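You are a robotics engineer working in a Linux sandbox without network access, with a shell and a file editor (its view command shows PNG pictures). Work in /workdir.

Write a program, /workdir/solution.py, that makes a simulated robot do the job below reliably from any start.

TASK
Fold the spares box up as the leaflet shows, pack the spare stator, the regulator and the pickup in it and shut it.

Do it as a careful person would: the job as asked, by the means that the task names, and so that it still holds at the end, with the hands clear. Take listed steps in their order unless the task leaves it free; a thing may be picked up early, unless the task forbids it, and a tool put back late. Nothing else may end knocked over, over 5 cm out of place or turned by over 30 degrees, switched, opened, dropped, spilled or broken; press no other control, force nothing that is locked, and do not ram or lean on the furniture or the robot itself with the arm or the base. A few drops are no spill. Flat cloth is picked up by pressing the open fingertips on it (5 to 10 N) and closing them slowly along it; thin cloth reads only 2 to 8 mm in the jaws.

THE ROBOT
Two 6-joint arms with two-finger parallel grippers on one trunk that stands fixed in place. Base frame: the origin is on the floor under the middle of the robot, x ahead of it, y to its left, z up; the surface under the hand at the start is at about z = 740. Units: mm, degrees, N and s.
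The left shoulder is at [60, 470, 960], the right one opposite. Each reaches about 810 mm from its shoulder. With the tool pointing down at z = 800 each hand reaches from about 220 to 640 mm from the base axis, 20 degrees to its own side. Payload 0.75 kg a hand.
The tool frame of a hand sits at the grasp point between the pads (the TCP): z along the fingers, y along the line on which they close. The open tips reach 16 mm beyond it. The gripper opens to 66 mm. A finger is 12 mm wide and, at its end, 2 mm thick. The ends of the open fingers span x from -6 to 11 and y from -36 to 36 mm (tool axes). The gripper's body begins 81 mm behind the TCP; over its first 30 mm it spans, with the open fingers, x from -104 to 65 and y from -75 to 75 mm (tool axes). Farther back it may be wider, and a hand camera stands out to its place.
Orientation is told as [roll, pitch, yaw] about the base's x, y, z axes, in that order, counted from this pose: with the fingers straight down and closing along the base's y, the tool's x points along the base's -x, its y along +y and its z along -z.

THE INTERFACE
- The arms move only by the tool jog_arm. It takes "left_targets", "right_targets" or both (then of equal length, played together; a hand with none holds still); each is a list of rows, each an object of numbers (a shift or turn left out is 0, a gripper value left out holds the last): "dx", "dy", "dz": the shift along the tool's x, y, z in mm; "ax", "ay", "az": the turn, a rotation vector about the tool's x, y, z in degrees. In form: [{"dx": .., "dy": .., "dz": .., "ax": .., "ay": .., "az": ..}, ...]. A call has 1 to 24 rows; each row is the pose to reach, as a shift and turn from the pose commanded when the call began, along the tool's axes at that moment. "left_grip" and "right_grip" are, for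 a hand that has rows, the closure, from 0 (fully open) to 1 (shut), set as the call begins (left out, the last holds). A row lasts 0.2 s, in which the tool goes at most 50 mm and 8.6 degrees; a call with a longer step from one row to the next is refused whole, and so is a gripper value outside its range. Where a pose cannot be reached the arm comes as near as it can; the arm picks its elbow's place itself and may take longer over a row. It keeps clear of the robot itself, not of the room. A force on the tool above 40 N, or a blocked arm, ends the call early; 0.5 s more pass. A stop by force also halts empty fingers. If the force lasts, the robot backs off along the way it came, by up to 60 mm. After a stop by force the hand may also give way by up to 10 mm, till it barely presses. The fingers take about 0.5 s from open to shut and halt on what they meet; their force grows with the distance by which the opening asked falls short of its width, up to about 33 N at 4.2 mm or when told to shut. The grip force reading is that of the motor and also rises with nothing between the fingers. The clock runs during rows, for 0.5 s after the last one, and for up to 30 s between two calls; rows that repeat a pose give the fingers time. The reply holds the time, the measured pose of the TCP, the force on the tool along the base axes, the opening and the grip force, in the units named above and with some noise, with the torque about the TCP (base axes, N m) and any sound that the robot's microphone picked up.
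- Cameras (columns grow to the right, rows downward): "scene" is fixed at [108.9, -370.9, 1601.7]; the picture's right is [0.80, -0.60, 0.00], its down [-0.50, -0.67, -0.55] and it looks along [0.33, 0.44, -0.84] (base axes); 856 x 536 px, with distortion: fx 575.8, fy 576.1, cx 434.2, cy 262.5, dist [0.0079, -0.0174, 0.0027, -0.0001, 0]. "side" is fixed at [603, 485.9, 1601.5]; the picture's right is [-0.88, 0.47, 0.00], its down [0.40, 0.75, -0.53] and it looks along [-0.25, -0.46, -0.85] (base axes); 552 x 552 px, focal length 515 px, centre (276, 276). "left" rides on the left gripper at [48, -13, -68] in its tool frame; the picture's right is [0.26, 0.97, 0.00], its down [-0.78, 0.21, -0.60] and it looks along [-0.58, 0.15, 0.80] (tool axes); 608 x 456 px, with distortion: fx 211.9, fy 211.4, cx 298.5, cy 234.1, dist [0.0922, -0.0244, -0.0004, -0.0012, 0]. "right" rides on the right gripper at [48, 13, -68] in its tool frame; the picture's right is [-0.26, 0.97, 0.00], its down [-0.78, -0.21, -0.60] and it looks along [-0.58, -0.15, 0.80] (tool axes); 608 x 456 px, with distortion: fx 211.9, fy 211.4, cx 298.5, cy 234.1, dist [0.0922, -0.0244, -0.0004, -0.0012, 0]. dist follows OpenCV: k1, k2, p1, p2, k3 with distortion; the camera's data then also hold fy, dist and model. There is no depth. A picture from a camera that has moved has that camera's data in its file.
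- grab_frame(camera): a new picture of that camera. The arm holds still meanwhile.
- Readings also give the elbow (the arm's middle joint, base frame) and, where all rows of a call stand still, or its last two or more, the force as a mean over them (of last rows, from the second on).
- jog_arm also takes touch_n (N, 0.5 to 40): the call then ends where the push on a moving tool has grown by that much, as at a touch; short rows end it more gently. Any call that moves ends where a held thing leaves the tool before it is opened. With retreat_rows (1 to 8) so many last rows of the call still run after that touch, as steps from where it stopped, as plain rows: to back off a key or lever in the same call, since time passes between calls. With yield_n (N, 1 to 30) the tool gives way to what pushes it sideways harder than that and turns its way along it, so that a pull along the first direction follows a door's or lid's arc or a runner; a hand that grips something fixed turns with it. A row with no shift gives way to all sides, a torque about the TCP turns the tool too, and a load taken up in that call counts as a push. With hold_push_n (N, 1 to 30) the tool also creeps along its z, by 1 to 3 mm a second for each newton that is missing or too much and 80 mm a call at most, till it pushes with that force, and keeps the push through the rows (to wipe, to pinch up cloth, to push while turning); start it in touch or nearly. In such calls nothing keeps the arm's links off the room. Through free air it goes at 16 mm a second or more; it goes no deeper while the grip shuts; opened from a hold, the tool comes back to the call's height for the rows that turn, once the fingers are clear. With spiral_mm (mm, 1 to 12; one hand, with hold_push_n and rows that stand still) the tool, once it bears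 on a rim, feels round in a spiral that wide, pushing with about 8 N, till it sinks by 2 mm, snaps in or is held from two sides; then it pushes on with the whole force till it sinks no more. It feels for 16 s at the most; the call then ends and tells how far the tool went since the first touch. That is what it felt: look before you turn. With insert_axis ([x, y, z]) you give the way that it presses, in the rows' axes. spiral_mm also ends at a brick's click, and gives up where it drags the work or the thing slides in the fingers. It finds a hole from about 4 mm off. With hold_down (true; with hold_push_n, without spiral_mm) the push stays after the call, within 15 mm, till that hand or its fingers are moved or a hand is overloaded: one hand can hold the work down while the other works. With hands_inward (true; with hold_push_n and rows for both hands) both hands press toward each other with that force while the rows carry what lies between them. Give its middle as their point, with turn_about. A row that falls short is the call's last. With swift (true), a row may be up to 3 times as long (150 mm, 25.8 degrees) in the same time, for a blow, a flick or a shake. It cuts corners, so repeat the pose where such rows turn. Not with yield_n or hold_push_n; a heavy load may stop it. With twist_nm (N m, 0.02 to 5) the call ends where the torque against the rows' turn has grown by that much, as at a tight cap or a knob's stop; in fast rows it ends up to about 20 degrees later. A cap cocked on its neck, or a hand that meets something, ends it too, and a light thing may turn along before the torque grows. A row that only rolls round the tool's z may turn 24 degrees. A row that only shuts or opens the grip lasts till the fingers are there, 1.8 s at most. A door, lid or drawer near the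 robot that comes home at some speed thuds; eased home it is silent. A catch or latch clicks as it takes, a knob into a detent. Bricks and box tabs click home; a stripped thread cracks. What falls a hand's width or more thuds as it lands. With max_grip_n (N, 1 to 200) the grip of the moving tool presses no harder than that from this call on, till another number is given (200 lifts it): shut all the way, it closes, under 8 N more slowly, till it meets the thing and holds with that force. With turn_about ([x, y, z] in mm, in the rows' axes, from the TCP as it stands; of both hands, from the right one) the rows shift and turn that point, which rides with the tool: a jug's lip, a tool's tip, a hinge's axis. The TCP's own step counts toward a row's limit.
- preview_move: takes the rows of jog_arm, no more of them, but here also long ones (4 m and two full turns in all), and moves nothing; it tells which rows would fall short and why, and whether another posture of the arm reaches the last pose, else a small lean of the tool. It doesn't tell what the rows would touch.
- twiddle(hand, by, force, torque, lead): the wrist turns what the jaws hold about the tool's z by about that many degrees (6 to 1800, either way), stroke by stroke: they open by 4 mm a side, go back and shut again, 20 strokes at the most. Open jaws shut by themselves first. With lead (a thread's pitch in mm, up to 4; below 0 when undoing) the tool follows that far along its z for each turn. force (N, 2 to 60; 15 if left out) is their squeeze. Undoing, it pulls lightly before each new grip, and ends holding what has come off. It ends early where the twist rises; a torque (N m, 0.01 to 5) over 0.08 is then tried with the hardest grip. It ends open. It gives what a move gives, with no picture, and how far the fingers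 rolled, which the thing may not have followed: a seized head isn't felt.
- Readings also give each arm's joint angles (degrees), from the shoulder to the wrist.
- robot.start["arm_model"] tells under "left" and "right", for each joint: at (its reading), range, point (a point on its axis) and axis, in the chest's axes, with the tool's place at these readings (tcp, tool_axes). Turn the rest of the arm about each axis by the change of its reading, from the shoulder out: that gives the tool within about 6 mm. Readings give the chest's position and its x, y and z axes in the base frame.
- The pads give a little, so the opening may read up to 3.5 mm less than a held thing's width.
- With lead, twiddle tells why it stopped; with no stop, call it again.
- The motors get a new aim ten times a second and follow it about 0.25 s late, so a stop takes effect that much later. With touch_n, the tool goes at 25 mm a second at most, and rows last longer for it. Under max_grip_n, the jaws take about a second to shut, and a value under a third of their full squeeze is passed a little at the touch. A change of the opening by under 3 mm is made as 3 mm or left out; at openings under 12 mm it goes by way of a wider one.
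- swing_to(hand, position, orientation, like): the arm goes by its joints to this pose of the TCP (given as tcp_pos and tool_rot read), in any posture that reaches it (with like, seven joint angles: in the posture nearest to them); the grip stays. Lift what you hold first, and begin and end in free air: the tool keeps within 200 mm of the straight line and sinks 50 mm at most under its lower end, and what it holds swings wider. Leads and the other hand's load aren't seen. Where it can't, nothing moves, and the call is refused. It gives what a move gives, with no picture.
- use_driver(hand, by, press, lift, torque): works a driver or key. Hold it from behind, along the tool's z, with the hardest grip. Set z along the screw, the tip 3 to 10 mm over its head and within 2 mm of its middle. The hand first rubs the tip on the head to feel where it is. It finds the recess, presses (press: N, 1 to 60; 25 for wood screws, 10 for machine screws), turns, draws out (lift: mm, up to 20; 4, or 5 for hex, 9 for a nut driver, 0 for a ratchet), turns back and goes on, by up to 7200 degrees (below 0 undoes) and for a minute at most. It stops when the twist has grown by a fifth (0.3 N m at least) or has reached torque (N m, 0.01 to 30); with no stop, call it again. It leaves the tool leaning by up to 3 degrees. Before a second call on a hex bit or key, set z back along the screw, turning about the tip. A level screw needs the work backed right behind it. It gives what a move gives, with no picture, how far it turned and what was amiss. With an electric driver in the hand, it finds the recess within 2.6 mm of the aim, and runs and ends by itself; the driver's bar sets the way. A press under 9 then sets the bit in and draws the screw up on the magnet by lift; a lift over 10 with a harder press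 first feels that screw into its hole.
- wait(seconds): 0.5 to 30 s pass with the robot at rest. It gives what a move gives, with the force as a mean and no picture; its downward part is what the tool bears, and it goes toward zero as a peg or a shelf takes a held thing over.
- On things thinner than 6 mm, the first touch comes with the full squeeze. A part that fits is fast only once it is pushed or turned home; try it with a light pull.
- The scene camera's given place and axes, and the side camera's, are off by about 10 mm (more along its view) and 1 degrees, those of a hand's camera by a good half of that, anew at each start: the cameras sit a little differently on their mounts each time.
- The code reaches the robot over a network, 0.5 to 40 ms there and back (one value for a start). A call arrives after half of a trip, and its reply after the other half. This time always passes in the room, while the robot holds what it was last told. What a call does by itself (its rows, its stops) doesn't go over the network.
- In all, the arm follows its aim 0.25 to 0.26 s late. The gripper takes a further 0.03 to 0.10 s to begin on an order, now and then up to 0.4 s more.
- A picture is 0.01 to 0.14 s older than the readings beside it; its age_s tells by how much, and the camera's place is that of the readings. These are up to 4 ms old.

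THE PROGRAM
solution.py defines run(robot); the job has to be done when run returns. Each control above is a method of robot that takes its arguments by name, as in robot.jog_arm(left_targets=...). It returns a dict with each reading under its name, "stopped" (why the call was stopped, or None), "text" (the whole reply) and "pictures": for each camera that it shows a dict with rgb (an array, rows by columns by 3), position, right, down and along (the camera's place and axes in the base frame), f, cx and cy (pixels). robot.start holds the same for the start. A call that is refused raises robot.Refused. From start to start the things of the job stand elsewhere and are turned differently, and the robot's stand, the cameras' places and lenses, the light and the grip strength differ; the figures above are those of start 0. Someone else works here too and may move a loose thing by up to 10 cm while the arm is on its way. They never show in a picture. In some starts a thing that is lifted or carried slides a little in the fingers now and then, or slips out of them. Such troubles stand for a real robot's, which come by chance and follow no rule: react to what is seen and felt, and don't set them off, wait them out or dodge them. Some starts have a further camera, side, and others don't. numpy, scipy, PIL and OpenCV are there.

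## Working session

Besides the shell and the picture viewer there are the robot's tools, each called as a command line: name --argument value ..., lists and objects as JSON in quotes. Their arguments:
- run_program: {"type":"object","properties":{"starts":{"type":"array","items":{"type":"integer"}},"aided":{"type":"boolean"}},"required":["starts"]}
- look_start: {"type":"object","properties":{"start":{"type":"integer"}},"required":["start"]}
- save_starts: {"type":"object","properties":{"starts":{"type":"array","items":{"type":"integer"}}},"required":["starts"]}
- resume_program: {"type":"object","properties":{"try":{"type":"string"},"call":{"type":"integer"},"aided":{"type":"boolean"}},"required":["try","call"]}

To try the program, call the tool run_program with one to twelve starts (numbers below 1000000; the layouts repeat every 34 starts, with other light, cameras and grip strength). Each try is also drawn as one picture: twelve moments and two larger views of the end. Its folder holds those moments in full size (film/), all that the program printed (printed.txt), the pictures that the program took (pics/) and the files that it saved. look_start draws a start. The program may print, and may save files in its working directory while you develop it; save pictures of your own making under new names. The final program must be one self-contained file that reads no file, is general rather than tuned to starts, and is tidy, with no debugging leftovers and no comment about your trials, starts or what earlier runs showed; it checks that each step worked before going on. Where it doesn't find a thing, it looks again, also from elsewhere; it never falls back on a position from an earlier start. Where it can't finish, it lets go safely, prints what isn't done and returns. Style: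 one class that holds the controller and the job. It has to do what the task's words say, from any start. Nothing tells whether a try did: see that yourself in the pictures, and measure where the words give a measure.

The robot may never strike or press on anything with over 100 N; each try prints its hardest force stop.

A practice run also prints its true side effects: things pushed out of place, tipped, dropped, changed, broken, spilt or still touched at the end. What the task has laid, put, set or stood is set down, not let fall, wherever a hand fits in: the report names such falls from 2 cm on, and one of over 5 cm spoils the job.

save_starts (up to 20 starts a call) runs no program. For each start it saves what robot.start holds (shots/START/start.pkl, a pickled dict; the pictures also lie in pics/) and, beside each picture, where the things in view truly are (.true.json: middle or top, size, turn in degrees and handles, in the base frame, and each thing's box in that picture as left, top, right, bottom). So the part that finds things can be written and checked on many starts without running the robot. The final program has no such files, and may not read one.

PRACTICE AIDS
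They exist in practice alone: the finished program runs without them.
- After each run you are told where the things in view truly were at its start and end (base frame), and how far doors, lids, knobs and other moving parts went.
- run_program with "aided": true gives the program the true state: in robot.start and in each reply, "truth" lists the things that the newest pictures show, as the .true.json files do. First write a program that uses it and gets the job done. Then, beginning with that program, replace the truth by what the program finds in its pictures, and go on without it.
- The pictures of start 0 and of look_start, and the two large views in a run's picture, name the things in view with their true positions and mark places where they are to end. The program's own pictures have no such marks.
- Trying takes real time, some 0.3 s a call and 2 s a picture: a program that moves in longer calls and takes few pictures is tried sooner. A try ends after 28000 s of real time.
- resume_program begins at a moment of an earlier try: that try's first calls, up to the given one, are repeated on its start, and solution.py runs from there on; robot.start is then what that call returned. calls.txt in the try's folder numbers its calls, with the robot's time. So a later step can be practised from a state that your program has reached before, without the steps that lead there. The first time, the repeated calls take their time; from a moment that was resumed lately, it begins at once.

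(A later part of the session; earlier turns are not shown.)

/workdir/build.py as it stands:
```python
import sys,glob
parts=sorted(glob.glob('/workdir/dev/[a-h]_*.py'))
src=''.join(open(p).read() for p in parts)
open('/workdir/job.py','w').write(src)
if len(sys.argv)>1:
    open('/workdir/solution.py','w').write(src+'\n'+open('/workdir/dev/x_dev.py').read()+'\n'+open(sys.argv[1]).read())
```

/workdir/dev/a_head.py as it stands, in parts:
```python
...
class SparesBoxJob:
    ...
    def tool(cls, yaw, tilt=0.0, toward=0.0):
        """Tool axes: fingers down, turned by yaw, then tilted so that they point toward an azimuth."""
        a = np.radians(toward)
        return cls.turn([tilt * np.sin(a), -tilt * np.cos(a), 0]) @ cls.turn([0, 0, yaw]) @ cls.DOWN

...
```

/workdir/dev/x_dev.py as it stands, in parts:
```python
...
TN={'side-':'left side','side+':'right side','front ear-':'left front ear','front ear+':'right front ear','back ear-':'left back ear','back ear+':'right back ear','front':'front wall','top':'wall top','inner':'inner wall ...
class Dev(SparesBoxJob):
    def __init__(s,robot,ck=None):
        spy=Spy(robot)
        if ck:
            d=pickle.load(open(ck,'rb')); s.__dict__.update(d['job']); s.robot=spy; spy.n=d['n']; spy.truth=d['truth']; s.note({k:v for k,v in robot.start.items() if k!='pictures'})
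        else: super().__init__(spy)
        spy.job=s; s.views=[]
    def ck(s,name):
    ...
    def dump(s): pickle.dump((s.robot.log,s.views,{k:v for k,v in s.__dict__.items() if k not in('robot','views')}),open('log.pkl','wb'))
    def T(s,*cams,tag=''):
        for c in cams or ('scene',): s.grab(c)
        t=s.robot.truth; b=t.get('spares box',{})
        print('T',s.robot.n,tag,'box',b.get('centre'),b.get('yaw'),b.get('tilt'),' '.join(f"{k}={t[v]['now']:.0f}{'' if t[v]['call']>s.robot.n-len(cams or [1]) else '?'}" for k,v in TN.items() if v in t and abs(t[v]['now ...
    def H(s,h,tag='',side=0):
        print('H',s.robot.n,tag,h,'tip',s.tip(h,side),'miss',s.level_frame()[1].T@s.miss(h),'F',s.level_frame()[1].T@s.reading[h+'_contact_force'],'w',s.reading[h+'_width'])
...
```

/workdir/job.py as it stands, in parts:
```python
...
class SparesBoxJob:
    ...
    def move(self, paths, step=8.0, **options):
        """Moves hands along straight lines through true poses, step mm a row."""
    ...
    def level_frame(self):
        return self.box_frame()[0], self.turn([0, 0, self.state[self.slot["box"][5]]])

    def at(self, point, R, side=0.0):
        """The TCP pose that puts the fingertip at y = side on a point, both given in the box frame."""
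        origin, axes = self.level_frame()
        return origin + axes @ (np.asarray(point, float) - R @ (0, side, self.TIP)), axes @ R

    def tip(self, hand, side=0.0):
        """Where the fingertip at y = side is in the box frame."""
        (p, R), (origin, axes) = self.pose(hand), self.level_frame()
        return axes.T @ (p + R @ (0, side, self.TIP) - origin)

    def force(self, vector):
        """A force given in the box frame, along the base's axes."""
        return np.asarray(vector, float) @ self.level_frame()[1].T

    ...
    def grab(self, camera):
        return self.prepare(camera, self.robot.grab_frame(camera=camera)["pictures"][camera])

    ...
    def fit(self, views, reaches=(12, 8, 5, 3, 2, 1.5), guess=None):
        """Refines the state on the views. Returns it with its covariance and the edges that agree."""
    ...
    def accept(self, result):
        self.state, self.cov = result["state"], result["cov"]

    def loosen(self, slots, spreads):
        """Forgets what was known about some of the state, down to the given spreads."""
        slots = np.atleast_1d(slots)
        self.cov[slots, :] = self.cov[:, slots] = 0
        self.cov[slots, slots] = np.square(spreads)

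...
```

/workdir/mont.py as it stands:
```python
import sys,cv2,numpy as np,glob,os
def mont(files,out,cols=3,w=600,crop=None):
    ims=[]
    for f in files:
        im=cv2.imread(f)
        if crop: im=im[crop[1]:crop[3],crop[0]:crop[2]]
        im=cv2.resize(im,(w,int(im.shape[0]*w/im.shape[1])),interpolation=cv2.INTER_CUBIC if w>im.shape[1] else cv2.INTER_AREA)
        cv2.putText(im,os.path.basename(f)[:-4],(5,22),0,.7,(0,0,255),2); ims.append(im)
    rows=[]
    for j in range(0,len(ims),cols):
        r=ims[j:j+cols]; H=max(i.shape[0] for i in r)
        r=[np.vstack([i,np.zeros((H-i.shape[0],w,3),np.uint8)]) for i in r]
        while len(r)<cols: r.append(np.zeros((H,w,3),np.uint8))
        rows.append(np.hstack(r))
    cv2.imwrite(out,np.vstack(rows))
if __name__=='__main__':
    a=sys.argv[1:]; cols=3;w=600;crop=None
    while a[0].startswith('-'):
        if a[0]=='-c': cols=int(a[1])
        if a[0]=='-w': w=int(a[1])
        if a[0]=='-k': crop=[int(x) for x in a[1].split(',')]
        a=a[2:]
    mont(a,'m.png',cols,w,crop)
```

```bash
cd /workdir && ls runs/008_start5/pics runs/008_start5/film; python3 mont.py -c 2 -w 800 runs/008_start5/pics/05[2-3]*.png runs/008_start5/pics/057*.png runs/008_start5/pics/069*.png
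```

```text
runs/008_start5/film:
00_0s.png
01_14s.png
02_27s.png
03_40s.png
04_51s.png
05_62s.png
06_80s.png
07_82s.png
08_84s.png
09_87s.png
10_91s.png
11_94s.png

runs/008_start5/pics:
000_left.json
000_left.png
000_right.json
000_right.png
000_scene.json
000_scene.png
000_side.json
000_side.png
006_left.json
006_left.png
009_left.json
009_left.png
013_left.json
013_left.png
017_right.json
017_right.png
019_right.json
019_right.png
022_right.json
022_right.png
023_scene.json
023_scene.png
024_side.json
024_side.png
064_left.json
064_left.png
065_scene.json
065_scene.png
067_scene.json
067_scene.png
069_scene.json
069_scene.png
071_scene.json
071_scene.png
073_scene.json
073_scene.png
075_scene.json
075_scene.png
077_scene.json
077_scene.png
079_scene.json
079_scene.png
080_left.json
080_left.png
081_side.json
081_side.png
083_scene.json
083_scene.png
084_left.json
084_left.png
085_side.json
085_side.png[ WARN:0@0.009] global loadsave.cpp:275 findDecoder imread_('runs/008_start5/pics/05[2-3]*.png'): can't open/read file: check file path/integrity
Traceback (most recent call last):
  File "/workdir/mont.py", line 23, in <module>
    mont(a,'m.png',cols,w,crop)
    ~~~~^^^^^^^^^^^^^^^^^^^^^^^
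  File "/workdir/mont.py", line 7, in mont
    im=cv2.resize(im,(w,int(im.shape[0]*w/im.shape[1])),interpolation=cv2.INTER_CUBIC if w>im.shape[1] else cv2.INTER_AREA)
                            ^^^^^^^^
AttributeError: 'NoneType' object has no attribute 'shape'
```

View /workdir/m.png

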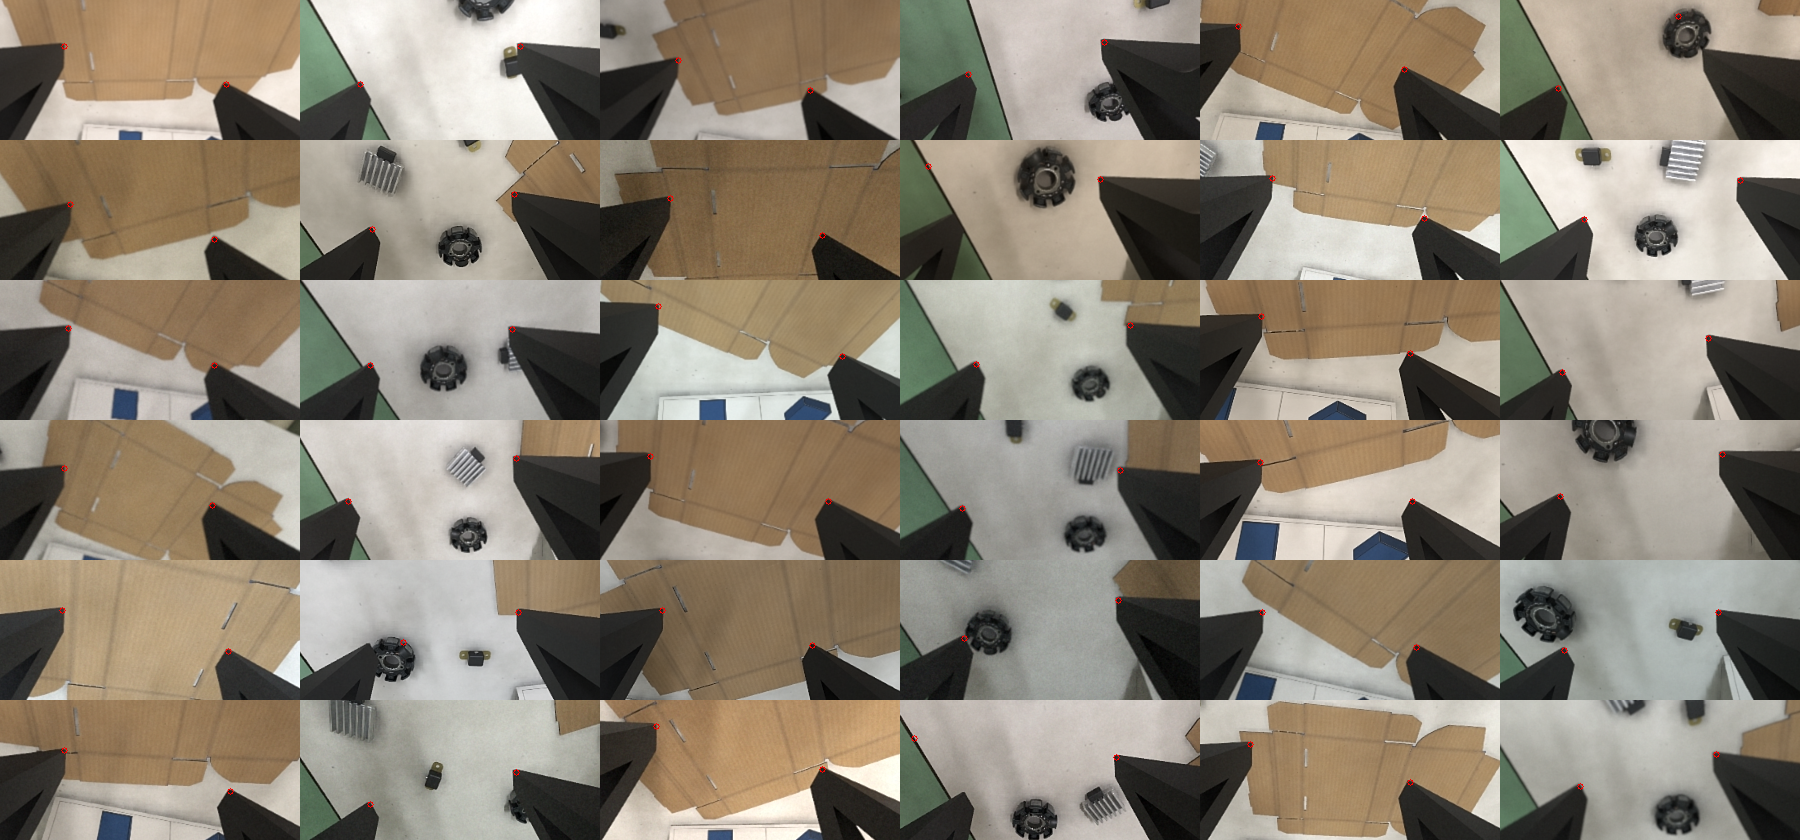

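```bash
cd /workdir && cut -c1-150 runs/008_start5/calls.txt | sed -n '1,8p;46,58p'; python3 mont.py -c 2 -w 800 runs/008_start5/pics/064_left.png runs/008_start5/pics/065_scene.png runs/008_start5/pics/069_scene.png runs/008_start5/film/06_80s.png
```

```text
1 1.0 s swing_to
2 1.8 s swing_to
3 5.8 s jog_arm
4 9.5 s jog_arm
5 9.6 s grab_frame
6 13.5 s jog_arm
7 13.6 s grab_frame
8 19.0 s jog_arm
46 75.3 s jog_arm
47 76.0 s jog_arm
48 76.7 s jog_arm
49 77.5 s jog_arm
50 78.8 s jog_arm
51 80.3 s jog_arm
52 80.4 s grab_frame
53 80.5 s grab_frame
54 81.5 s jog_arm
55 81.5 s grab_frame
56 82.5 s jog_arm
57 82.6 s grab_frame
58 83.8 s jog_arm
```

View /workdir/m.png

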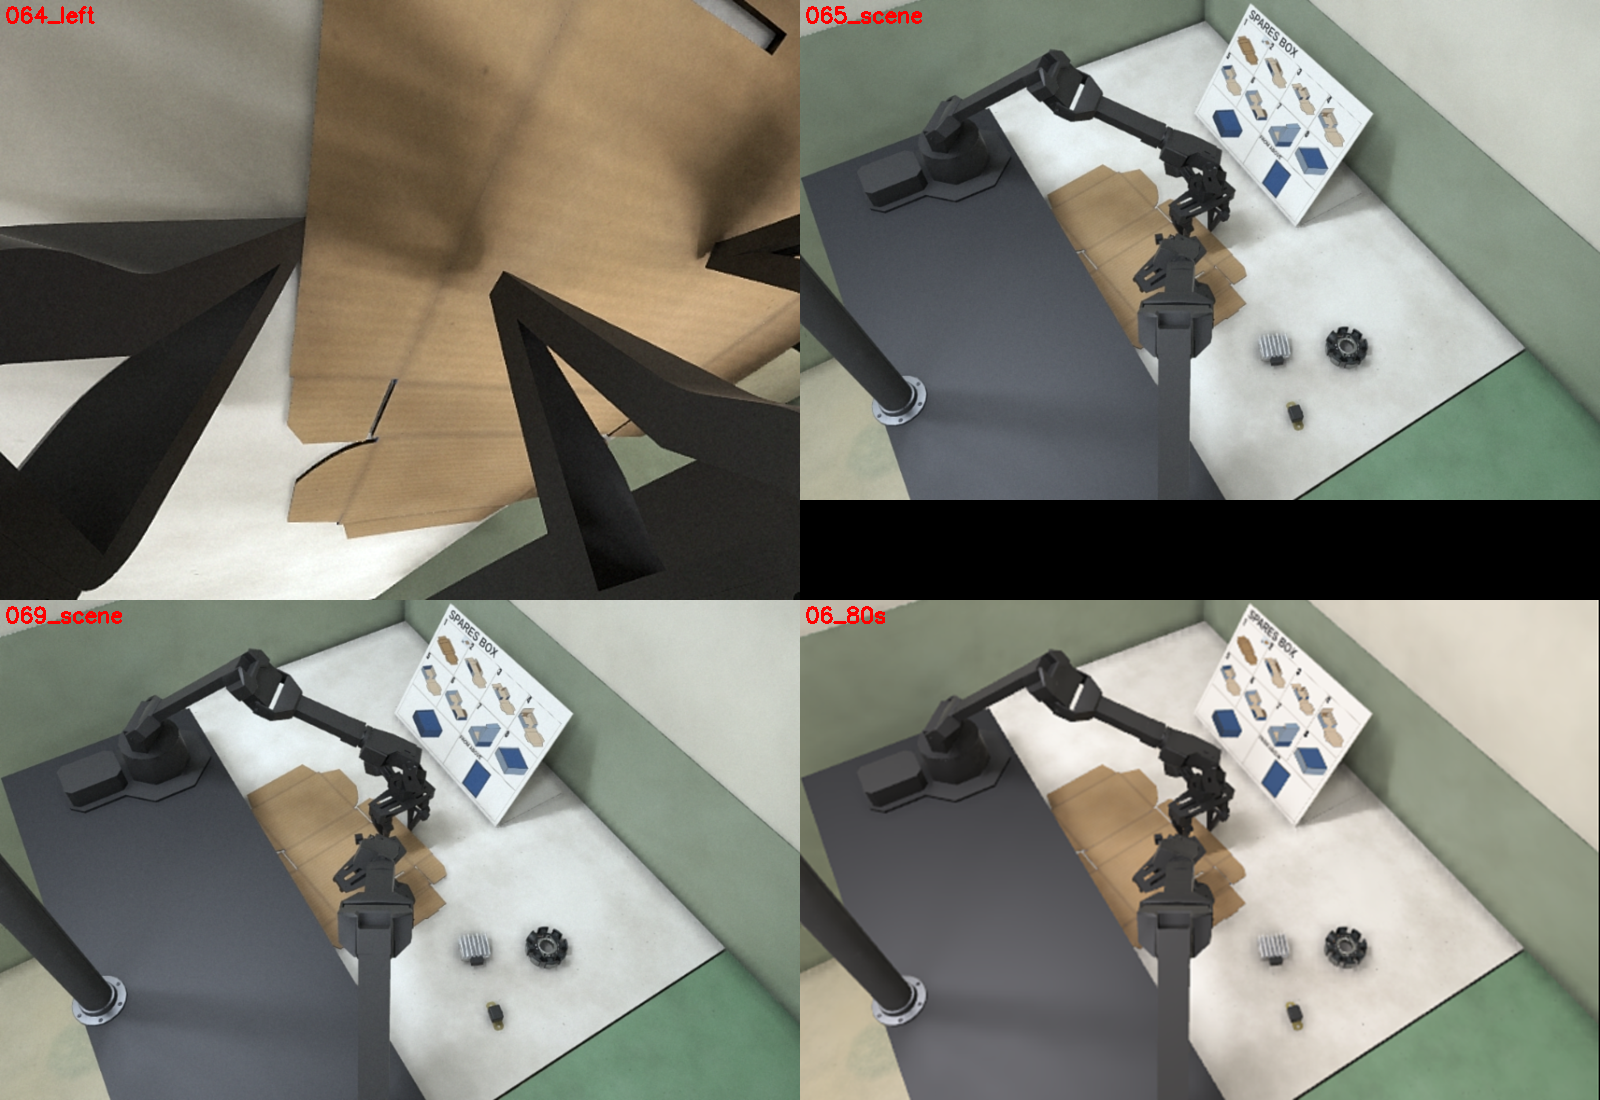

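```bash
cd /workdir && cat > dev/e3.py <<'E'
def arc(j,Rl,sd,a0,a1,f,z0,n,v=10,r=51.2):
    P=[];F=[]
    for a in np.linspace(a0,a1,n+1)[1:]:
        c,s=np.cos(np.radians(a)),np.sin(np.radians(a))
        P.append(j.at((96.5+r*c+1.5*s,v,z0+1.5+r*s-1.5*c),Rl,sd)); F.append(j.force((-f*c,0,-f*s)))
    return j.move({'left':P},step=50,push={'left':np.array(F)})
def run(robot):
    j=Dev(robot,'/workdir/runs/008_start5/ck_held.pkl'); sd=-33
    for tilt,f,n in ((10,3,4),(0,3,4),(10,6,4),(25,6,4),(0,6,4)):
        print('try',tilt,f,n)
        Rl=j.tool(90,tilt,180)
        j.move({'left':[j.at((160,10,30),Rl,sd)]},free=True);j.move({'left':[j.at((156,10,6),Rl,sd)]},free=True)
        j.move({'left':[j.at((156,10,2),Rl,sd)]},step=2,push={'left':(0,0,-3)}); j.H('left','touch',sd)
        z=j.tip('left',sd)[2]
        j.move({'left':[j.at((147,10,z),Rl,sd)]},step=3,push={'left':j.force((-f,0,-3))}); j.H('left','edge',sd)
        arc(j,Rl,sd,0,30,f,z,n); j.H('left','30',sd); j.T('scene')
        if j.robot.truth['right side']['now']>10: break
    for a in (50,70,90):
        arc(j,Rl,sd,a-20,a,f*(a<80),z,3); j.H('left',f'a{a}',sd); j.T('scene')
    j.T('left','side')
    j.move({'left':[j.at((150,10,80),Rl,sd)]}); j.T('scene','left','side')
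    j.dump()
E
python3 build.py dev/e3.py
```

```text
(no output)
```

resume_program --try "runs/008_start5" --call 49 --aided true

```text
start 5: the program ran to its end; ended at 116 s after 42 calls; force stops 0; side effects: kit box is still touched; picture: runs/009_start5/film.png
truly, at the start (base frame, mm): spares box middle [319.0, 71.0, 741.0], turned 8.0 degrees; spare stator middle [540.0, -284.0, 753.0], turned 108.0 degrees; spares box inside top [318.0, 73.0, 743.0], turned 8.0 degrees; regulator middle [420.0, -217.0, 751.0], turned -24.0 degrees; pickup middle [379.0, -342.0, 750.0], turned 74.0 degrees; spares box inner wall middle [340.0, -87.0, 741.0], turned to -0.0 degrees (shut 90.0, open 0.0); spares box front wall middle [332.0, -31.0, 741.0], turned to -0.0 degrees (shut 90.0, open 0.0); spares box wall top middle [336.0, -59.0, 741.0], turned to -0.0 degrees (shut 90.0, open 0.0); spares box left front ear middle [211.0, -47.0, 741.0], turned to -0.0 degrees (shut 90.0, open 0.0); spares box left side middle [198.0, 55.0, 741.0], turned to -0.0 degrees (shut 90.0, open 0.0); spares box back wall middle [305.0, 172.0, 741.0], turned to -0.0 degrees (shut 90.0, open 0.0); spares box right front ear middle [453.0, -15.0, 741.0], turned to -0.0 degrees (shut 90.0, open 0.0); spares box right side middle [440.0, 87.0, 741.0], turned to 0.0 degrees (shut 90.0, open 0.0); spares box left back ear middle [184.0, 156.0, 741.0], turned to 0.0 degrees (shut 90.0, open 0.0); spares box right back ear middle [426.0, 188.0, 741.0], turned to 0.0 degrees (shut 90.0, open 0.0); spares box lid middle [292.0, 268.0, 741.0], turned to 0.0 degrees (shut 90.0, open 0.0)
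truly, at the end (base frame, mm): spares box middle [313.0, 74.0, 741.0], turned 9.0 degrees; spare stator middle [540.0, -284.0, 753.0], turned 108.0 degrees; spares box inside top [313.0, 76.0, 743.0], turned 9.0 degrees; regulator middle [420.0, -217.0, 751.0], turned -24.0 degrees; pickup middle [379.0, -342.0, 750.0], turned 74.0 degrees; spares box front wall middle [330.0, -27.0, 742.0], turned to 0.2 degrees (shut 90.0, open 0.0); spares box right side middle [434.0, 94.0, 742.0], turned to 1.0 degrees (shut 90.0, open 0.0); spares box wall top middle [335.0, -55.0, 742.0], turned to -0.0 degrees (shut 90.0, open 0.0); spares box left side middle [193.0, 55.0, 742.0], turned to 0.1 degrees (shut 90.0, open 0.0); spares box right back ear middle [417.0, 195.0, 742.0], turned to 0.1 degrees (shut 90.0, open 0.0); spares box back wall middle [297.0, 175.0, 741.0], turned to 0.0 degrees (shut 90.0, open 0.0); spares box inner wall middle [339.0, -83.0, 742.0], turned to -0.0 degrees (shut 90.0, open 0.0); spares box left front ear middle [209.0, -47.0, 742.0], turned to 0.2 degrees (shut 90.0, open 0.0); spares box right front ear middle [450.0, -7.0, 742.0], turned to 0.2 degrees (shut 90.0, open 0.0); spares box left back ear middle [176.0, 155.0, 742.0], turned to 0.1 degrees (shut 90.0, open 0.0); spares box right lid wing middle [390.0, 292.0, 742.0], turned to 0.0 degrees (shut 90.0, open 0.0)
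truly, parts that move: spares box inner wall turns from 90 (shut) to 0 (open) degrees: -0 at the start, -0 to -0 on the way, -0 at the end; spares box front wall turns from 90 (shut) to 0 (open) degrees: -0 at the start, -0 to 0.2 on the way, 0.2 at the end; spares box wall top turns from 90 (shut) to 0 (open) degrees: -0 at the start, -0 to -0 on the way, -0 at the end; spares box left front ear turns from 90 (shut) to 0 (open) degrees: -0 at the start, -0 to 0.2 on the way, 0.2 at the end; spares box left side turns from 90 (shut) to 0 (open) degrees: -0 at the start, -0 to 0.1 on the way, 0.1 at the end; spares box back wall turns from 90 (shut) to 0 (open) degrees: -0 at the start, -0 to 0.1 on the way, 0 at the end; spares box right front ear turns from 90 (shut) to 0 (open) degrees: -0 at the start, -0 to 0.2 on the way, 0.2 at the end; spares box right side turns from 90 (shut) to 0 (open) degrees: 0 at the start, 0 to 1 on the way, 1 at the end
try 10 3 4
H 52 touch left tip [156.2  11.6   2.9] miss [-0.3 -1.6 -0.9] F [0.4 1.3 9.4] w 65.4
H 53 edge left tip [146.7   9.8   3.4] miss [ 0.   0.4 -0.8] F [ 7.6 -3.6  1.5] w 65.9
H 54 30 left tip [125.5   2.7  23.1] miss [15.8  6.7  4.7] F [ 2.5 -2.7 -1.6] w 65.9
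T 55  box [319.0, 72.0, 741.0] 8.0 0 
try 0 3 4
H 58 touch left tip [157.2  10.    6. ] miss [-1.3 -0.1 -3.9] F [ 1.2  1.5 13.9] w 65.9
H 59 edge left tip [146.4  10.    4.9] miss [0.4 0.3 0.8] F [ 9.1 -4.5 -0.4] w 65.9
H 60 30 left tip [127.5   3.4  26. ] miss [13.9  6.3  5. ] F [ 3.7 -4.6 -3. ] w 65.9
T 61  box [319.0, 72.0, 741.0] 8.0 0 
try 10 6 4
H 64 touch left tip [154.5   9.6   3.1] miss [ 1.4  0.1 -1.1] F [-3.4  4.6  9.5] w 65.3
H 65 edge left tip [146.    7.4   3.3] miss [ 0.7  2.9 -0.7] F [13.4 -5.1  1.3] w 65.9
H 66 30 left tip [116.2  -2.1  19.4] miss [24.9 11.1  8. ] F [ 3.6 -5.  -1.4] w 65.9
T 67  box [316.0, 73.0, 741.0] 9.0 0 
try 25 6 4
H 70 touch left tip [154.2  12.6   3.1] miss [ 1.6 -2.8 -1.1] F [ 0.7  1.9 12.5] w 63.8
H 71 edge left tip [144.5   6.6   3.9] miss [ 2.2  3.1 -1.1] F [ 8.2 -1.6 -1.1] w 65.9
H 72 30 left tip [114.9  -6.8  22.8] miss [26. 15.  5.] F [ 6.2 -6.8 -2. ] w 65.9
T 73  box [316.0, 74.0, 741.0] 9.0 0 
try 0 6 4
H 76 touch left tip [157.6  10.9   6. ] miss [-1.8 -1.  -3.8] F [ 1.   3.  12.7] w 65.9
H 77 edge left tip [141.3   4.6   4.7] miss [5.5 5.8 0.7] F [11.5 -4.6 -1.1] w 65.9
H 78 30 left tip [113.4  -4.1  22.6] miss [28.  13.5  7.6] F [ 4.1 -5.4 -2.5] w 65.9
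T 79  box [313.0, 74.0, 741.0] 9.0 0 side+=1
H 80 a50 left tip [110.7   2.8  35.3] miss [19.7  6.8  9.2] F [ 3.8 -3.7 -1.8] w 65.9
T 81  box [313.0, 74.0, 741.0] 9.0 0 side+=1
H 82 a70 left tip [103.5   8.3  44.4] miss [11.8  1.4  9.9] F [ 3.3 -4.2 -1.4] w 65.9
T 83  box [313.0, 74.0, 741.0] 9.0 0 side+=1
H 84 a90 left tip [101.9  10.   58.8] miss [-4.1  0.1  0.1] F [ 4.9 -5.2 -1.5] w 65.8
T 85  box [313.0, 74.0, 741.0] 9.0 0 side+=1
T 87  box [313.0, 74.0, 741.0] 9.0 0 side+=1
T 91  box [313.0, 74.0, 741.0] 9.0 0 side+=1
```

```bash
cd /workdir && cat > dev/e3.py <<'E'
def run(robot):
    j=Dev(robot,'/workdir/runs/008_start5/ck_held.pkl'); sd=-33
    for tilt,f in ((10,3),(35,3),(6,1.5)):
        print('try',tilt,f)
        Rl=j.tool(90,tilt,180)
        j.move({'left':[j.at((160,10,30),Rl,sd)]},free=True);j.move({'left':[j.at((156,10,6),Rl,sd)]},free=True)
        j.move({'left':[j.at((156,10,2),Rl,sd)]},step=2,push={'left':(0,0,-3)}); j.H('left','touch',sd)
        z=j.tip('left',sd)[2]
        j.move({'left':[j.at((147,10,z),Rl,sd)]},step=3,push={'left':j.force((-f,0,-6))}); j.H('left','edge',sd)
        for k,(dz,fz) in enumerate([(0,-4),(0,-2),(0,0)]+[(d,0) for d in (1,2,3,4,5,6,7,8,10,12)]):
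            j.move({'left':[j.at((147,10,z+dz),Rl,sd)]},step=3,push={'left':j.force((-f,0,fz))}); j.grab('left')
            print(dz,fz,j.tip('left',sd),j.level_frame()[1].T@j.reading['left_contact_force'],j.robot.truth['right side']['now'])
            if j.tip('left',sd)[0]<140: break
    j.dump()
E
python3 build.py dev/e3.py
```

```text
(no output)
```

resume_program --try "runs/008_start5" --call 49 --aided true

```text
start 5: the program ran to its end; ended at 116 s after 68 calls; force stops 0; side effects: kit box is still touched; picture: runs/010_start5/film.png
truly, at the start (base frame, mm): spares box middle [319.0, 71.0, 741.0], turned 8.0 degrees; spare stator middle [540.0, -284.0, 753.0], turned 108.0 degrees; spares box inside top [318.0, 73.0, 743.0], turned 8.0 degrees; regulator middle [420.0, -217.0, 751.0], turned -24.0 degrees; pickup middle [379.0, -342.0, 750.0], turned 74.0 degrees; spares box inner wall middle [340.0, -87.0, 741.0], turned to -0.0 degrees (shut 90.0, open 0.0); spares box front wall middle [332.0, -31.0, 741.0], turned to -0.0 degrees (shut 90.0, open 0.0); spares box wall top middle [336.0, -59.0, 741.0], turned to -0.0 degrees (shut 90.0, open 0.0); spares box left front ear middle [211.0, -47.0, 741.0], turned to -0.0 degrees (shut 90.0, open 0.0); spares box left side middle [198.0, 55.0, 741.0], turned to -0.0 degrees (shut 90.0, open 0.0); spares box back wall middle [305.0, 172.0, 741.0], turned to -0.0 degrees (shut 90.0, open 0.0); spares box right front ear middle [453.0, -15.0, 741.0], turned to -0.0 degrees (shut 90.0, open 0.0); spares box right side middle [440.0, 87.0, 741.0], turned to 0.0 degrees (shut 90.0, open 0.0); spares box left back ear middle [184.0, 156.0, 741.0], turned to 0.0 degrees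 (shut 90.0, open 0.0); spares box right back ear middle [426.0, 188.0, 741.0], turned to 0.0 degrees (shut 90.0, open 0.0); spares box lid middle [292.0, 268.0, 741.0], turned to 0.0 degrees (shut 90.0, open 0.0)
truly, at the end (base frame, mm): spares box middle [319.0, 72.0, 741.0], turned 8.0 degrees; spare stator middle [540.0, -284.0, 753.0], turned 108.0 degrees; spares box inside top [319.0, 74.0, 743.0], turned 8.0 degrees; regulator middle [420.0, -217.0, 751.0], turned -24.0 degrees; pickup middle [379.0, -342.0, 750.0], turned 74.0 degrees; spares box right side middle [440.0, 89.0, 742.0], turned to 0.3 degrees (shut 90.0, open 0.0); spares box front wall middle [333.0, -29.0, 741.0], turned to 0.0 degrees (shut 90.0, open 0.0); spares box right back ear middle [426.0, 190.0, 742.0], turned to 0.0 degrees (shut 90.0, open 0.0); spares box wall top middle [337.0, -58.0, 742.0], turned to -0.0 degrees (shut 90.0, open 0.0); spares box right front ear middle [454.0, -13.0, 742.0], turned to 0.0 degrees (shut 90.0, open 0.0); spares box left side middle [198.0, 56.0, 742.0], turned to 0.0 degrees (shut 90.0, open 0.0); spares box back wall middle [305.0, 174.0, 741.0], turned to 0.0 degrees (shut 90.0, open 0.0); spares box inner wall middle [341.0, -86.0, 742.0], turned to -0.0 degrees (shut 90.0, open 0.0); spares box left front ear middle [212.0, -46.0, 742.0], turned to 0.0 degrees (shut 90.0, open 0.0); spares box left back ear middle [184.0, 157.0, 742.0], turned to 0.0 degrees (shut 90.0, open 0.0); spares box right lid wing middle [402.0, 288.0, 741.0], turned to -0.0 degrees (shut 90.0, open 0.0)
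truly, parts that move: spares box inner wall turns from 90 (shut) to 0 (open) degrees: -0 at the start, -0 to -0 on the way, -0 at the end; spares box front wall turns from 90 (shut) to 0 (open) degrees: -0 at the start, -0 to -0 on the way, 0 at the end; spares box wall top turns from 90 (shut) to 0 (open) degrees: -0 at the start, -0 to -0 on the way, -0 at the end; spares box left front ear turns from 90 (shut) to 0 (open) degrees: -0 at the start, -0 to -0 on the way, 0 at the end; spares box left side turns from 90 (shut) to 0 (open) degrees: -0 at the start, -0 to -0 on the way, 0 at the end; spares box back wall turns from 90 (shut) to 0 (open) degrees: -0 at the start, -0 to -0 on the way, 0 at the end; spares box right front ear turns from 90 (shut) to 0 (open) degrees: -0 at the start, -0 to -0 on the way, 0 at the end; spares box right side turns from 90 (shut) to 0 (open) degrees: 0 at the start, 0 to 9.4 on the way, 0.3 at the end
6.5  11.    3.2] [ 9.4 -1.9  0.1] 0.0
1 0 [146.4  11.    3.3] [ 9.6 -3.2 -2.6] 0.0
2 0 [146.4  11.    3.5] [10.1 -3.7 -2.5] 0.3
3 0 [146.4  11.    3.8] [ 9.2 -2.4 -3.1] 0.7
4 0 [146.6  11.    3.9] [ 6.2 -0.3 -2.4] 0.9
5 0 [146.5  11.1   4.9] [ 7.2 -0.5 -4.1] 1.9
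6 0 [146.6  11.1   5.7] [ 7.3 -0.2 -3.8] 3.2
7 0 [146.2  11.2   7.5] [ 5.6  0.8 -2.5] 4.6
8 0 [146.2  11.2   7.7] [ 7.4 -0.4 -3.4] 4.9
10 0 [146.2  11.2   9.5] [ 6.7  0.8 -3.9] 7.1
12 0 [145.7  11.4  11.5] [ 4.6  1.5 -3.3] 9.4
try 35 3
   # 80 ['left hand out of reach, approached as far as the arm can: row 5 (row 5: joint 2 at its end (1 is at the shoulder); short by 5.0 mm and 4.0 degrees)']
   # 81 ['left hand out of reach, approached as far as the arm can: row 1 (row 1: joint 2 at its end (1 is at the shoulder); short by 6.0 mm and 0.0 degrees)']
   # 82 ['left hand out of reach, approached as far as the arm can: row 4 (row 4: joint 2 at its end (1 is at the shoulder); short by 3.0 mm and 1.0 degrees)']
H 82 touch left tip [155.5  22.2  27.5] miss [-0.1  0.4  0.1] F [ 0.8 -1.2  0.8] w 65.9
   # 83 ['left hand out of reach, approached as far as the arm can: row 3 (row 3: joint 2 at its end (1 is at the shoulder); short by 3.0 mm and 2.0 degrees)']
H 83 edge left tip [146.2  18.4  24.3] miss [-0.1 -0.  -0.1] F [ 0.5 -0.2  0.4] w 65.9
   # 84 ['left hand out of reach, approached as far as the arm can: row 1 (row 1: joint 2 at its end (1 is at the shoulder); short by 6.0 mm and 1.0 degrees)']
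0 -4 [143.3  16.9  25.1] [-3.2  3.1  0.1] 0.0
   # 86 ['left hand out of reach, approached as far as the arm can: row 1 (row 1: joint 2 at its end (1 is at the shoulder); short by 6.0 mm and 1.0 degrees)']
0 -2 [138.1  13.6  26.1] [-4.7  5.7  1.1] 0.0
try 6 1.5
H 90 touch left tip [155.5  10.7   3.1] miss [ 0.3 -0.9 -0.9] F [-0.9  1.5  8.2] w 65.4
H 91 edge left tip [151.7  12.4   2.9] miss [-4.8 -2.2  0.4] F [ 6.7 -4.   3.6] w 65.9
0 -4 [150.   12.4   3. ] [ 3.4 -1.4 -0.5] 0.0
0 -2 [147.8  11.6   2.7] [ 2.9 -2.  -1.9] 0.0
0 0 [146.6  10.8   3.1] [ 5.9 -3.8 -1. ] 0.0
1 0 [146.6  10.8   3.2] [ 6.5 -4.6 -1.9] 0.1
2 0 [146.6  10.8   3.4] [ 6.5 -3.2 -2.4] 0.3
3 0 [146.8  11.1   4. ] [ 6.5 -3.8 -3.6] 1.3
4 0 [146.8  10.9   4.8] [ 6.4 -4.2 -3.2] 2.1
5 0 [146.8  11.    5.3] [ 7.2 -3.2 -3.4] 2.7
6 0 [146.7  10.9   5.7] [ 5.2 -2.3 -4.3] 3.4
7 0 [146.7  11.2   7.5] [ 5.5 -1.8 -4. ] 4.9
8 0 [146.4  11.2   8.3] [ 5.3 -1.9 -4. ] 6.0
10 0 [146.4  11.6   9.4] [ 4.7 -1.1 -4.8] 7.2
12 0 [141.9   7.4  13.9] [ 2.1 -2.5 -2.1] 0.3
```

```bash
cd /workdir && cat > dev/e3.py <<'E'
def arc(j,Rl,sd,a0,a1,f,z0,n,v=10,r=50.2):
    P=[];F=[]
    for a in np.linspace(a0,a1,n+1)[1:]:
        c,s=np.cos(np.radians(a)),np.sin(np.radians(a))
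        P.append(j.at((96.5+r*c+1.0*s,v,z0+1+r*s-1*c),Rl,sd)); F.append(j.force((-f*c,0,-f*s)))
    return j.move({'left':P},step=50,push={'left':np.array(F)})
def run(robot):
    j=Dev(robot,'/workdir/runs/008_start5/ck_held.pkl'); sd=-33
    for tilt,f in ((10,4),(10,7)):
        print('try',tilt,f)
        Rl=j.tool(90,tilt,180)
        j.move({'left':[j.at((160,10,30),Rl,sd)]},free=True);j.move({'left':[j.at((156,10,6),Rl,sd)]},free=True)
        j.move({'left':[j.at((156,10,2),Rl,sd)]},step=2,push={'left':(0,0,-3)})
        z=j.tip('left',sd)[2]
        j.move({'left':[j.at((147,10,z),Rl,sd)]},step=3,push={'left':j.force((-f,0,-6))}); j.H('left','edge',sd)
        j.move({'left':[j.at((147,10,z),Rl,sd)]},step=3,push={'left':j.force((-f,0,0))})
        a0=0
        for a in (4,8,12,16,20,25,30,40,50,60,70,80,90):
            arc(j,Rl,sd,a0,a,f,z,int(a-a0)//2+1); a0=a; j.grab('left')
            t=j.tip('left',sd); print(a,t,round(np.degrees(np.arctan2(t[2]-z-1,t[0]-96.5))+1.1,1),j.level_frame()[1].T@j.reading['left_contact_force'],j.robot.truth['right side']['now'])
            if j.robot.truth['right side']['now']<a-25: break
        j.move({'left':[j.at((160,10,70),Rl,sd)]}); j.T('left'); j.robot.wait(seconds=5); j.T('left')
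        if j.robot.truth['right side']['now']>10: break
    j.dump()
E
python3 build.py dev/e3.py
```

```text
(no output)
```

resume_program --try "runs/008_start5" --call 49 --aided true

```text
start 5: the program ran to its end; ended at 123 s after 48 calls; force stops 0; side effects: kit box is still touched; picture: runs/011_start5/film.png
truly, at the start (base frame, mm): spares box middle [319.0, 71.0, 741.0], turned 8.0 degrees; spare stator middle [540.0, -284.0, 753.0], turned 108.0 degrees; spares box inside top [318.0, 73.0, 743.0], turned 8.0 degrees; regulator middle [420.0, -217.0, 751.0], turned -24.0 degrees; pickup middle [379.0, -342.0, 750.0], turned 74.0 degrees; spares box inner wall middle [340.0, -87.0, 741.0], turned to -0.0 degrees (shut 90.0, open 0.0); spares box front wall middle [332.0, -31.0, 741.0], turned to -0.0 degrees (shut 90.0, open 0.0); spares box wall top middle [336.0, -59.0, 741.0], turned to -0.0 degrees (shut 90.0, open 0.0); spares box left front ear middle [211.0, -47.0, 741.0], turned to -0.0 degrees (shut 90.0, open 0.0); spares box left side middle [198.0, 55.0, 741.0], turned to -0.0 degrees (shut 90.0, open 0.0); spares box back wall middle [305.0, 172.0, 741.0], turned to -0.0 degrees (shut 90.0, open 0.0); spares box right front ear middle [453.0, -15.0, 741.0], turned to -0.0 degrees (shut 90.0, open 0.0); spares box right side middle [440.0, 87.0, 741.0], turned to 0.0 degrees (shut 90.0, open 0.0); spares box left back ear middle [184.0, 156.0, 741.0], turned to 0.0 degrees (shut 90.0, open 0.0); spares box right back ear middle [426.0, 188.0, 741.0], turned to 0.0 degrees (shut 90.0, open 0.0); spares box lid middle [292.0, 268.0, 741.0], turned to 0.0 degrees (shut 90.0, open 0.0)
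truly, at the end (base frame, mm): spares box middle [313.0, 75.0, 741.0], turned 10.0 degrees; spare stator middle [540.0, -284.0, 753.0], turned 108.0 degrees; spares box inside top [313.0, 77.0, 743.0], turned 10.0 degrees; regulator middle [420.0, -217.0, 751.0], turned -24.0 degrees; pickup middle [379.0, -342.0, 750.0], turned 74.0 degrees; spares box front wall middle [330.0, -26.0, 742.0], turned to 0.1 degrees (shut 90.0, open 0.0); spares box right side middle [433.0, 95.0, 744.0], turned to 5.0 degrees (shut 90.0, open 0.0); spares box wall top middle [335.0, -54.0, 742.0], turned to -0.0 degrees (shut 90.0, open 0.0); spares box left side middle [192.0, 55.0, 742.0], turned to 0.1 degrees (shut 90.0, open 0.0); spares box right back ear middle [416.0, 196.0, 744.0], turned to 0.0 degrees (shut 90.0, open 0.0); spares box back wall middle [296.0, 176.0, 741.0], turned to 0.0 degrees (shut 90.0, open 0.0); spares box inner wall middle [339.0, -82.0, 742.0], turned to -0.0 degrees (shut 90.0, open 0.0); spares box right front ear middle [450.0, -6.0, 744.0], turned to 0.0 degrees (shut 90.0, open 0.0); spares box left front ear middle [210.0, -46.0, 742.0], turned to 0.0 degrees (shut 90.0, open 0.0); spares box left back ear middle [176.0, 155.0, 742.0], turned to 0.0 degrees (shut 90.0, open 0.0); spares box right lid wing middle [389.0, 293.0, 742.0], turned to 0.0 degrees (shut 90.0, open 0.0)
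truly, parts that move: spares box inner wall turns from 90 (shut) to 0 (open) degrees: -0 at the start, -0 to -0 on the way, -0 at the end; spares box front wall turns from 90 (shut) to 0 (open) degrees: -0 at the start, -0 to 0.1 on the way, 0.1 at the end; spares box wall top turns from 90 (shut) to 0 (open) degrees: -0 at the start, -0 to -0 on the way, -0 at the end; spares box left front ear turns from 90 (shut) to 0 (open) degrees: -0 at the start, -0 to -0 on the way, 0 at the end; spares box left side turns from 90 (shut) to 0 (open) degrees: -0 at the start, -0 to 0.1 on the way, 0.1 at the end; spares box back wall turns from 90 (shut) to 0 (open) degrees: -0 at the start, -0 to -0 on the way, 0 at the end; spares box right front ear turns from 90 (shut) to 0 (open) degrees: -0 at the start, -0 to -0 on the way, 0 at the end; spares box right side turns from 90 (shut) to 0 (open) degrees: 0 at the start, 0 to 16.1 on the way, 5 at the end
try 10 4
H 53 edge left tip [148.3  10.9   3.3] miss [-1.5 -0.6 -0.7] F [ 9.  -3.4  4.7] w 65.9
4 [146.4  10.8   4.6] 1.8 [11.8 -3.9 -2.5] 1.5
8 [146.5  10.9   6.2] 3.6 [10.5 -2.4 -2.8] 3.4
12 [145.   12.9  10.1] 8.3 [ 6.7  1.5 -2.7] 7.7
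16 [144.7  13.1  11.4] 9.9 [ 9.7 -2.6 -4.5] 9.1
20 [144.3  13.6  13.8] 12.7 [10.4 -3.8 -3.3] 11.7
25 [123.9   1.1  17.9] 28.0 [ 3.1 -3.3 -2.3] 0.0
30 [119.6  -0.1  21. ] 37.5 [ 3.4 -5.1 -3.3] 0.0
T 70  box [317.0, 73.0, 741.0] 8.0 0 
T 72  box [318.0, 73.0, 741.0] 8.0 0 
try 10 7
H 76 edge left tip [145.3   7.8   3.3] miss [ 1.5  2.6 -0.8] F [13.9 -3.6  4.1] w 65.9
4 [144.3   8.5   3.6] 0.5 [13.3 -1.7 -3. ] 0.5
8 [143.3   9.4   6. ] 3.5 [14.6 -3.6 -2.7] 2.8
12 [142.8  10.    8.4] 6.4 [12.8 -1.8 -2.7] 5.7
16 [142.   11.   10.8] 9.5 [13.6 -3.1 -2.7] 8.6
20 [140.   13.   12.4] 11.9 [11.1 -2.1 -3.7] 10.2
25 [139.5  12.8  15.4] 15.9 [13.4 -3.9 -3.7] 13.5
30 [138.7  13.4  17.4] 18.6 [12.8 -2.2 -4.4] 16.1
40 [104.2  -4.7  24. ] 70.0 [ 2.3 -4.2 -1.2] 5.0
T 95  box [313.0, 75.0, 741.0] 10.0 0 side+=5
T 97  box [313.0, 75.0, 741.0] 10.0 0 side+=5
```

```bash
cd /workdir && python3 - <<'E'
s=open('dev/x_dev.py').read()
s=s.replace("""            d=pickle.load(open(ck,'rb')); s.__dict__""","""            d=pickle.load(open(ck,'rb'))
            if isinstance(d,tuple): d={'job':d[2],'n':d[0][-1][0],'truth':d[1][-1][4]}
            s.__dict__""")
s+='''    def L(s,cams,creases={},box=(4,4,2)):
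        V=[s.grab(c) for c in cams]
        s.loosen(s.slot['box'][[0,1,5]],box)
        for k,(a,d) in creases.items(): s.state[s.slot[k]]=a; s.loosen(s.slot[k],d)
        r=s.fit(V); s.accept(r); t=s.robot.truth
        print('L',s.robot.n,int(r['count']),round(r['share'],2),s.state[s.slot['box'][[0,1,5]]],t['spares box']['centre'],t['spares box']['yaw'],{k:(round(s.state[s.slot[k]],1),t[TN[k]]['now']) for k in creases})
'''
open('dev/x_dev.py','w').write(s)
E
cat > dev/e3.py <<'E'
def run(robot):
    j=Dev(robot,'/workdir/runs/011_start5/log.pkl'); sd=-33
    j.L(['left','scene','right'],{'side+':(0,10)})
    Rl=j.tool(90,20,180)
    j.move({'left':[j.at((160,20,30),Rl,sd)]},free=True);j.move({'left':[j.at((156,20,6),Rl,sd)]},free=True)
    j.move({'left':[j.at((156,20,2),Rl,sd)]},step=2,push={'left':(0,0,-3)})
    z=j.tip('left',sd)[2]
    j.move({'left':[j.at((146,20,z),Rl,sd)]},step=3,push={'left':j.force((-4,0,-4))}); j.H('left','edge',sd); j.T('left')
    j.move({'left':[j.at((142,20,z),Rl,sd)]},step=3,push={'left':j.force((-5,0,-1))}); j.H('left','edge',sd); j.T('left')
    def P(a,R=Rl):
        c,s=np.cos(np.radians(a)),np.sin(np.radians(a))
        e=np.array([96.5+51.2*c+1.5*s,20,z+1.5+51.2*s-1.5*c])
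        return j.at(e+R[:,2]*min(12,a/2+3),R,sd)
    a0=5
    for a in (20,35,50,70,90,100,110,120,130):
        R=j.tool(90,min(20,90-a+5),180) if a>75 else Rl
        j.move({'left':[P(x,R) for x in np.linspace(a0,a,5)[1:]]},push={'left':j.force((-4*np.sin(np.radians(a))-2,0,2*np.cos(np.radians(a))))}); j.H('left',f'a{a}',sd); j.T('left')
        A=j.robot.truth['right side']['now']
        if a in (50,90,110,130):
            j.move({'left':[P(x,R) for x in np.linspace(a,a-40,5)[1:]]}); j.T('left',tag='released'); j.robot.wait(seconds=5); j.T('left',tag='5s')
            a0=a-40
        else: a0=a
    j.T('scene','side')
    j.dump()
E
python3 build.py dev/e3.py
```

```text
(no output)
```

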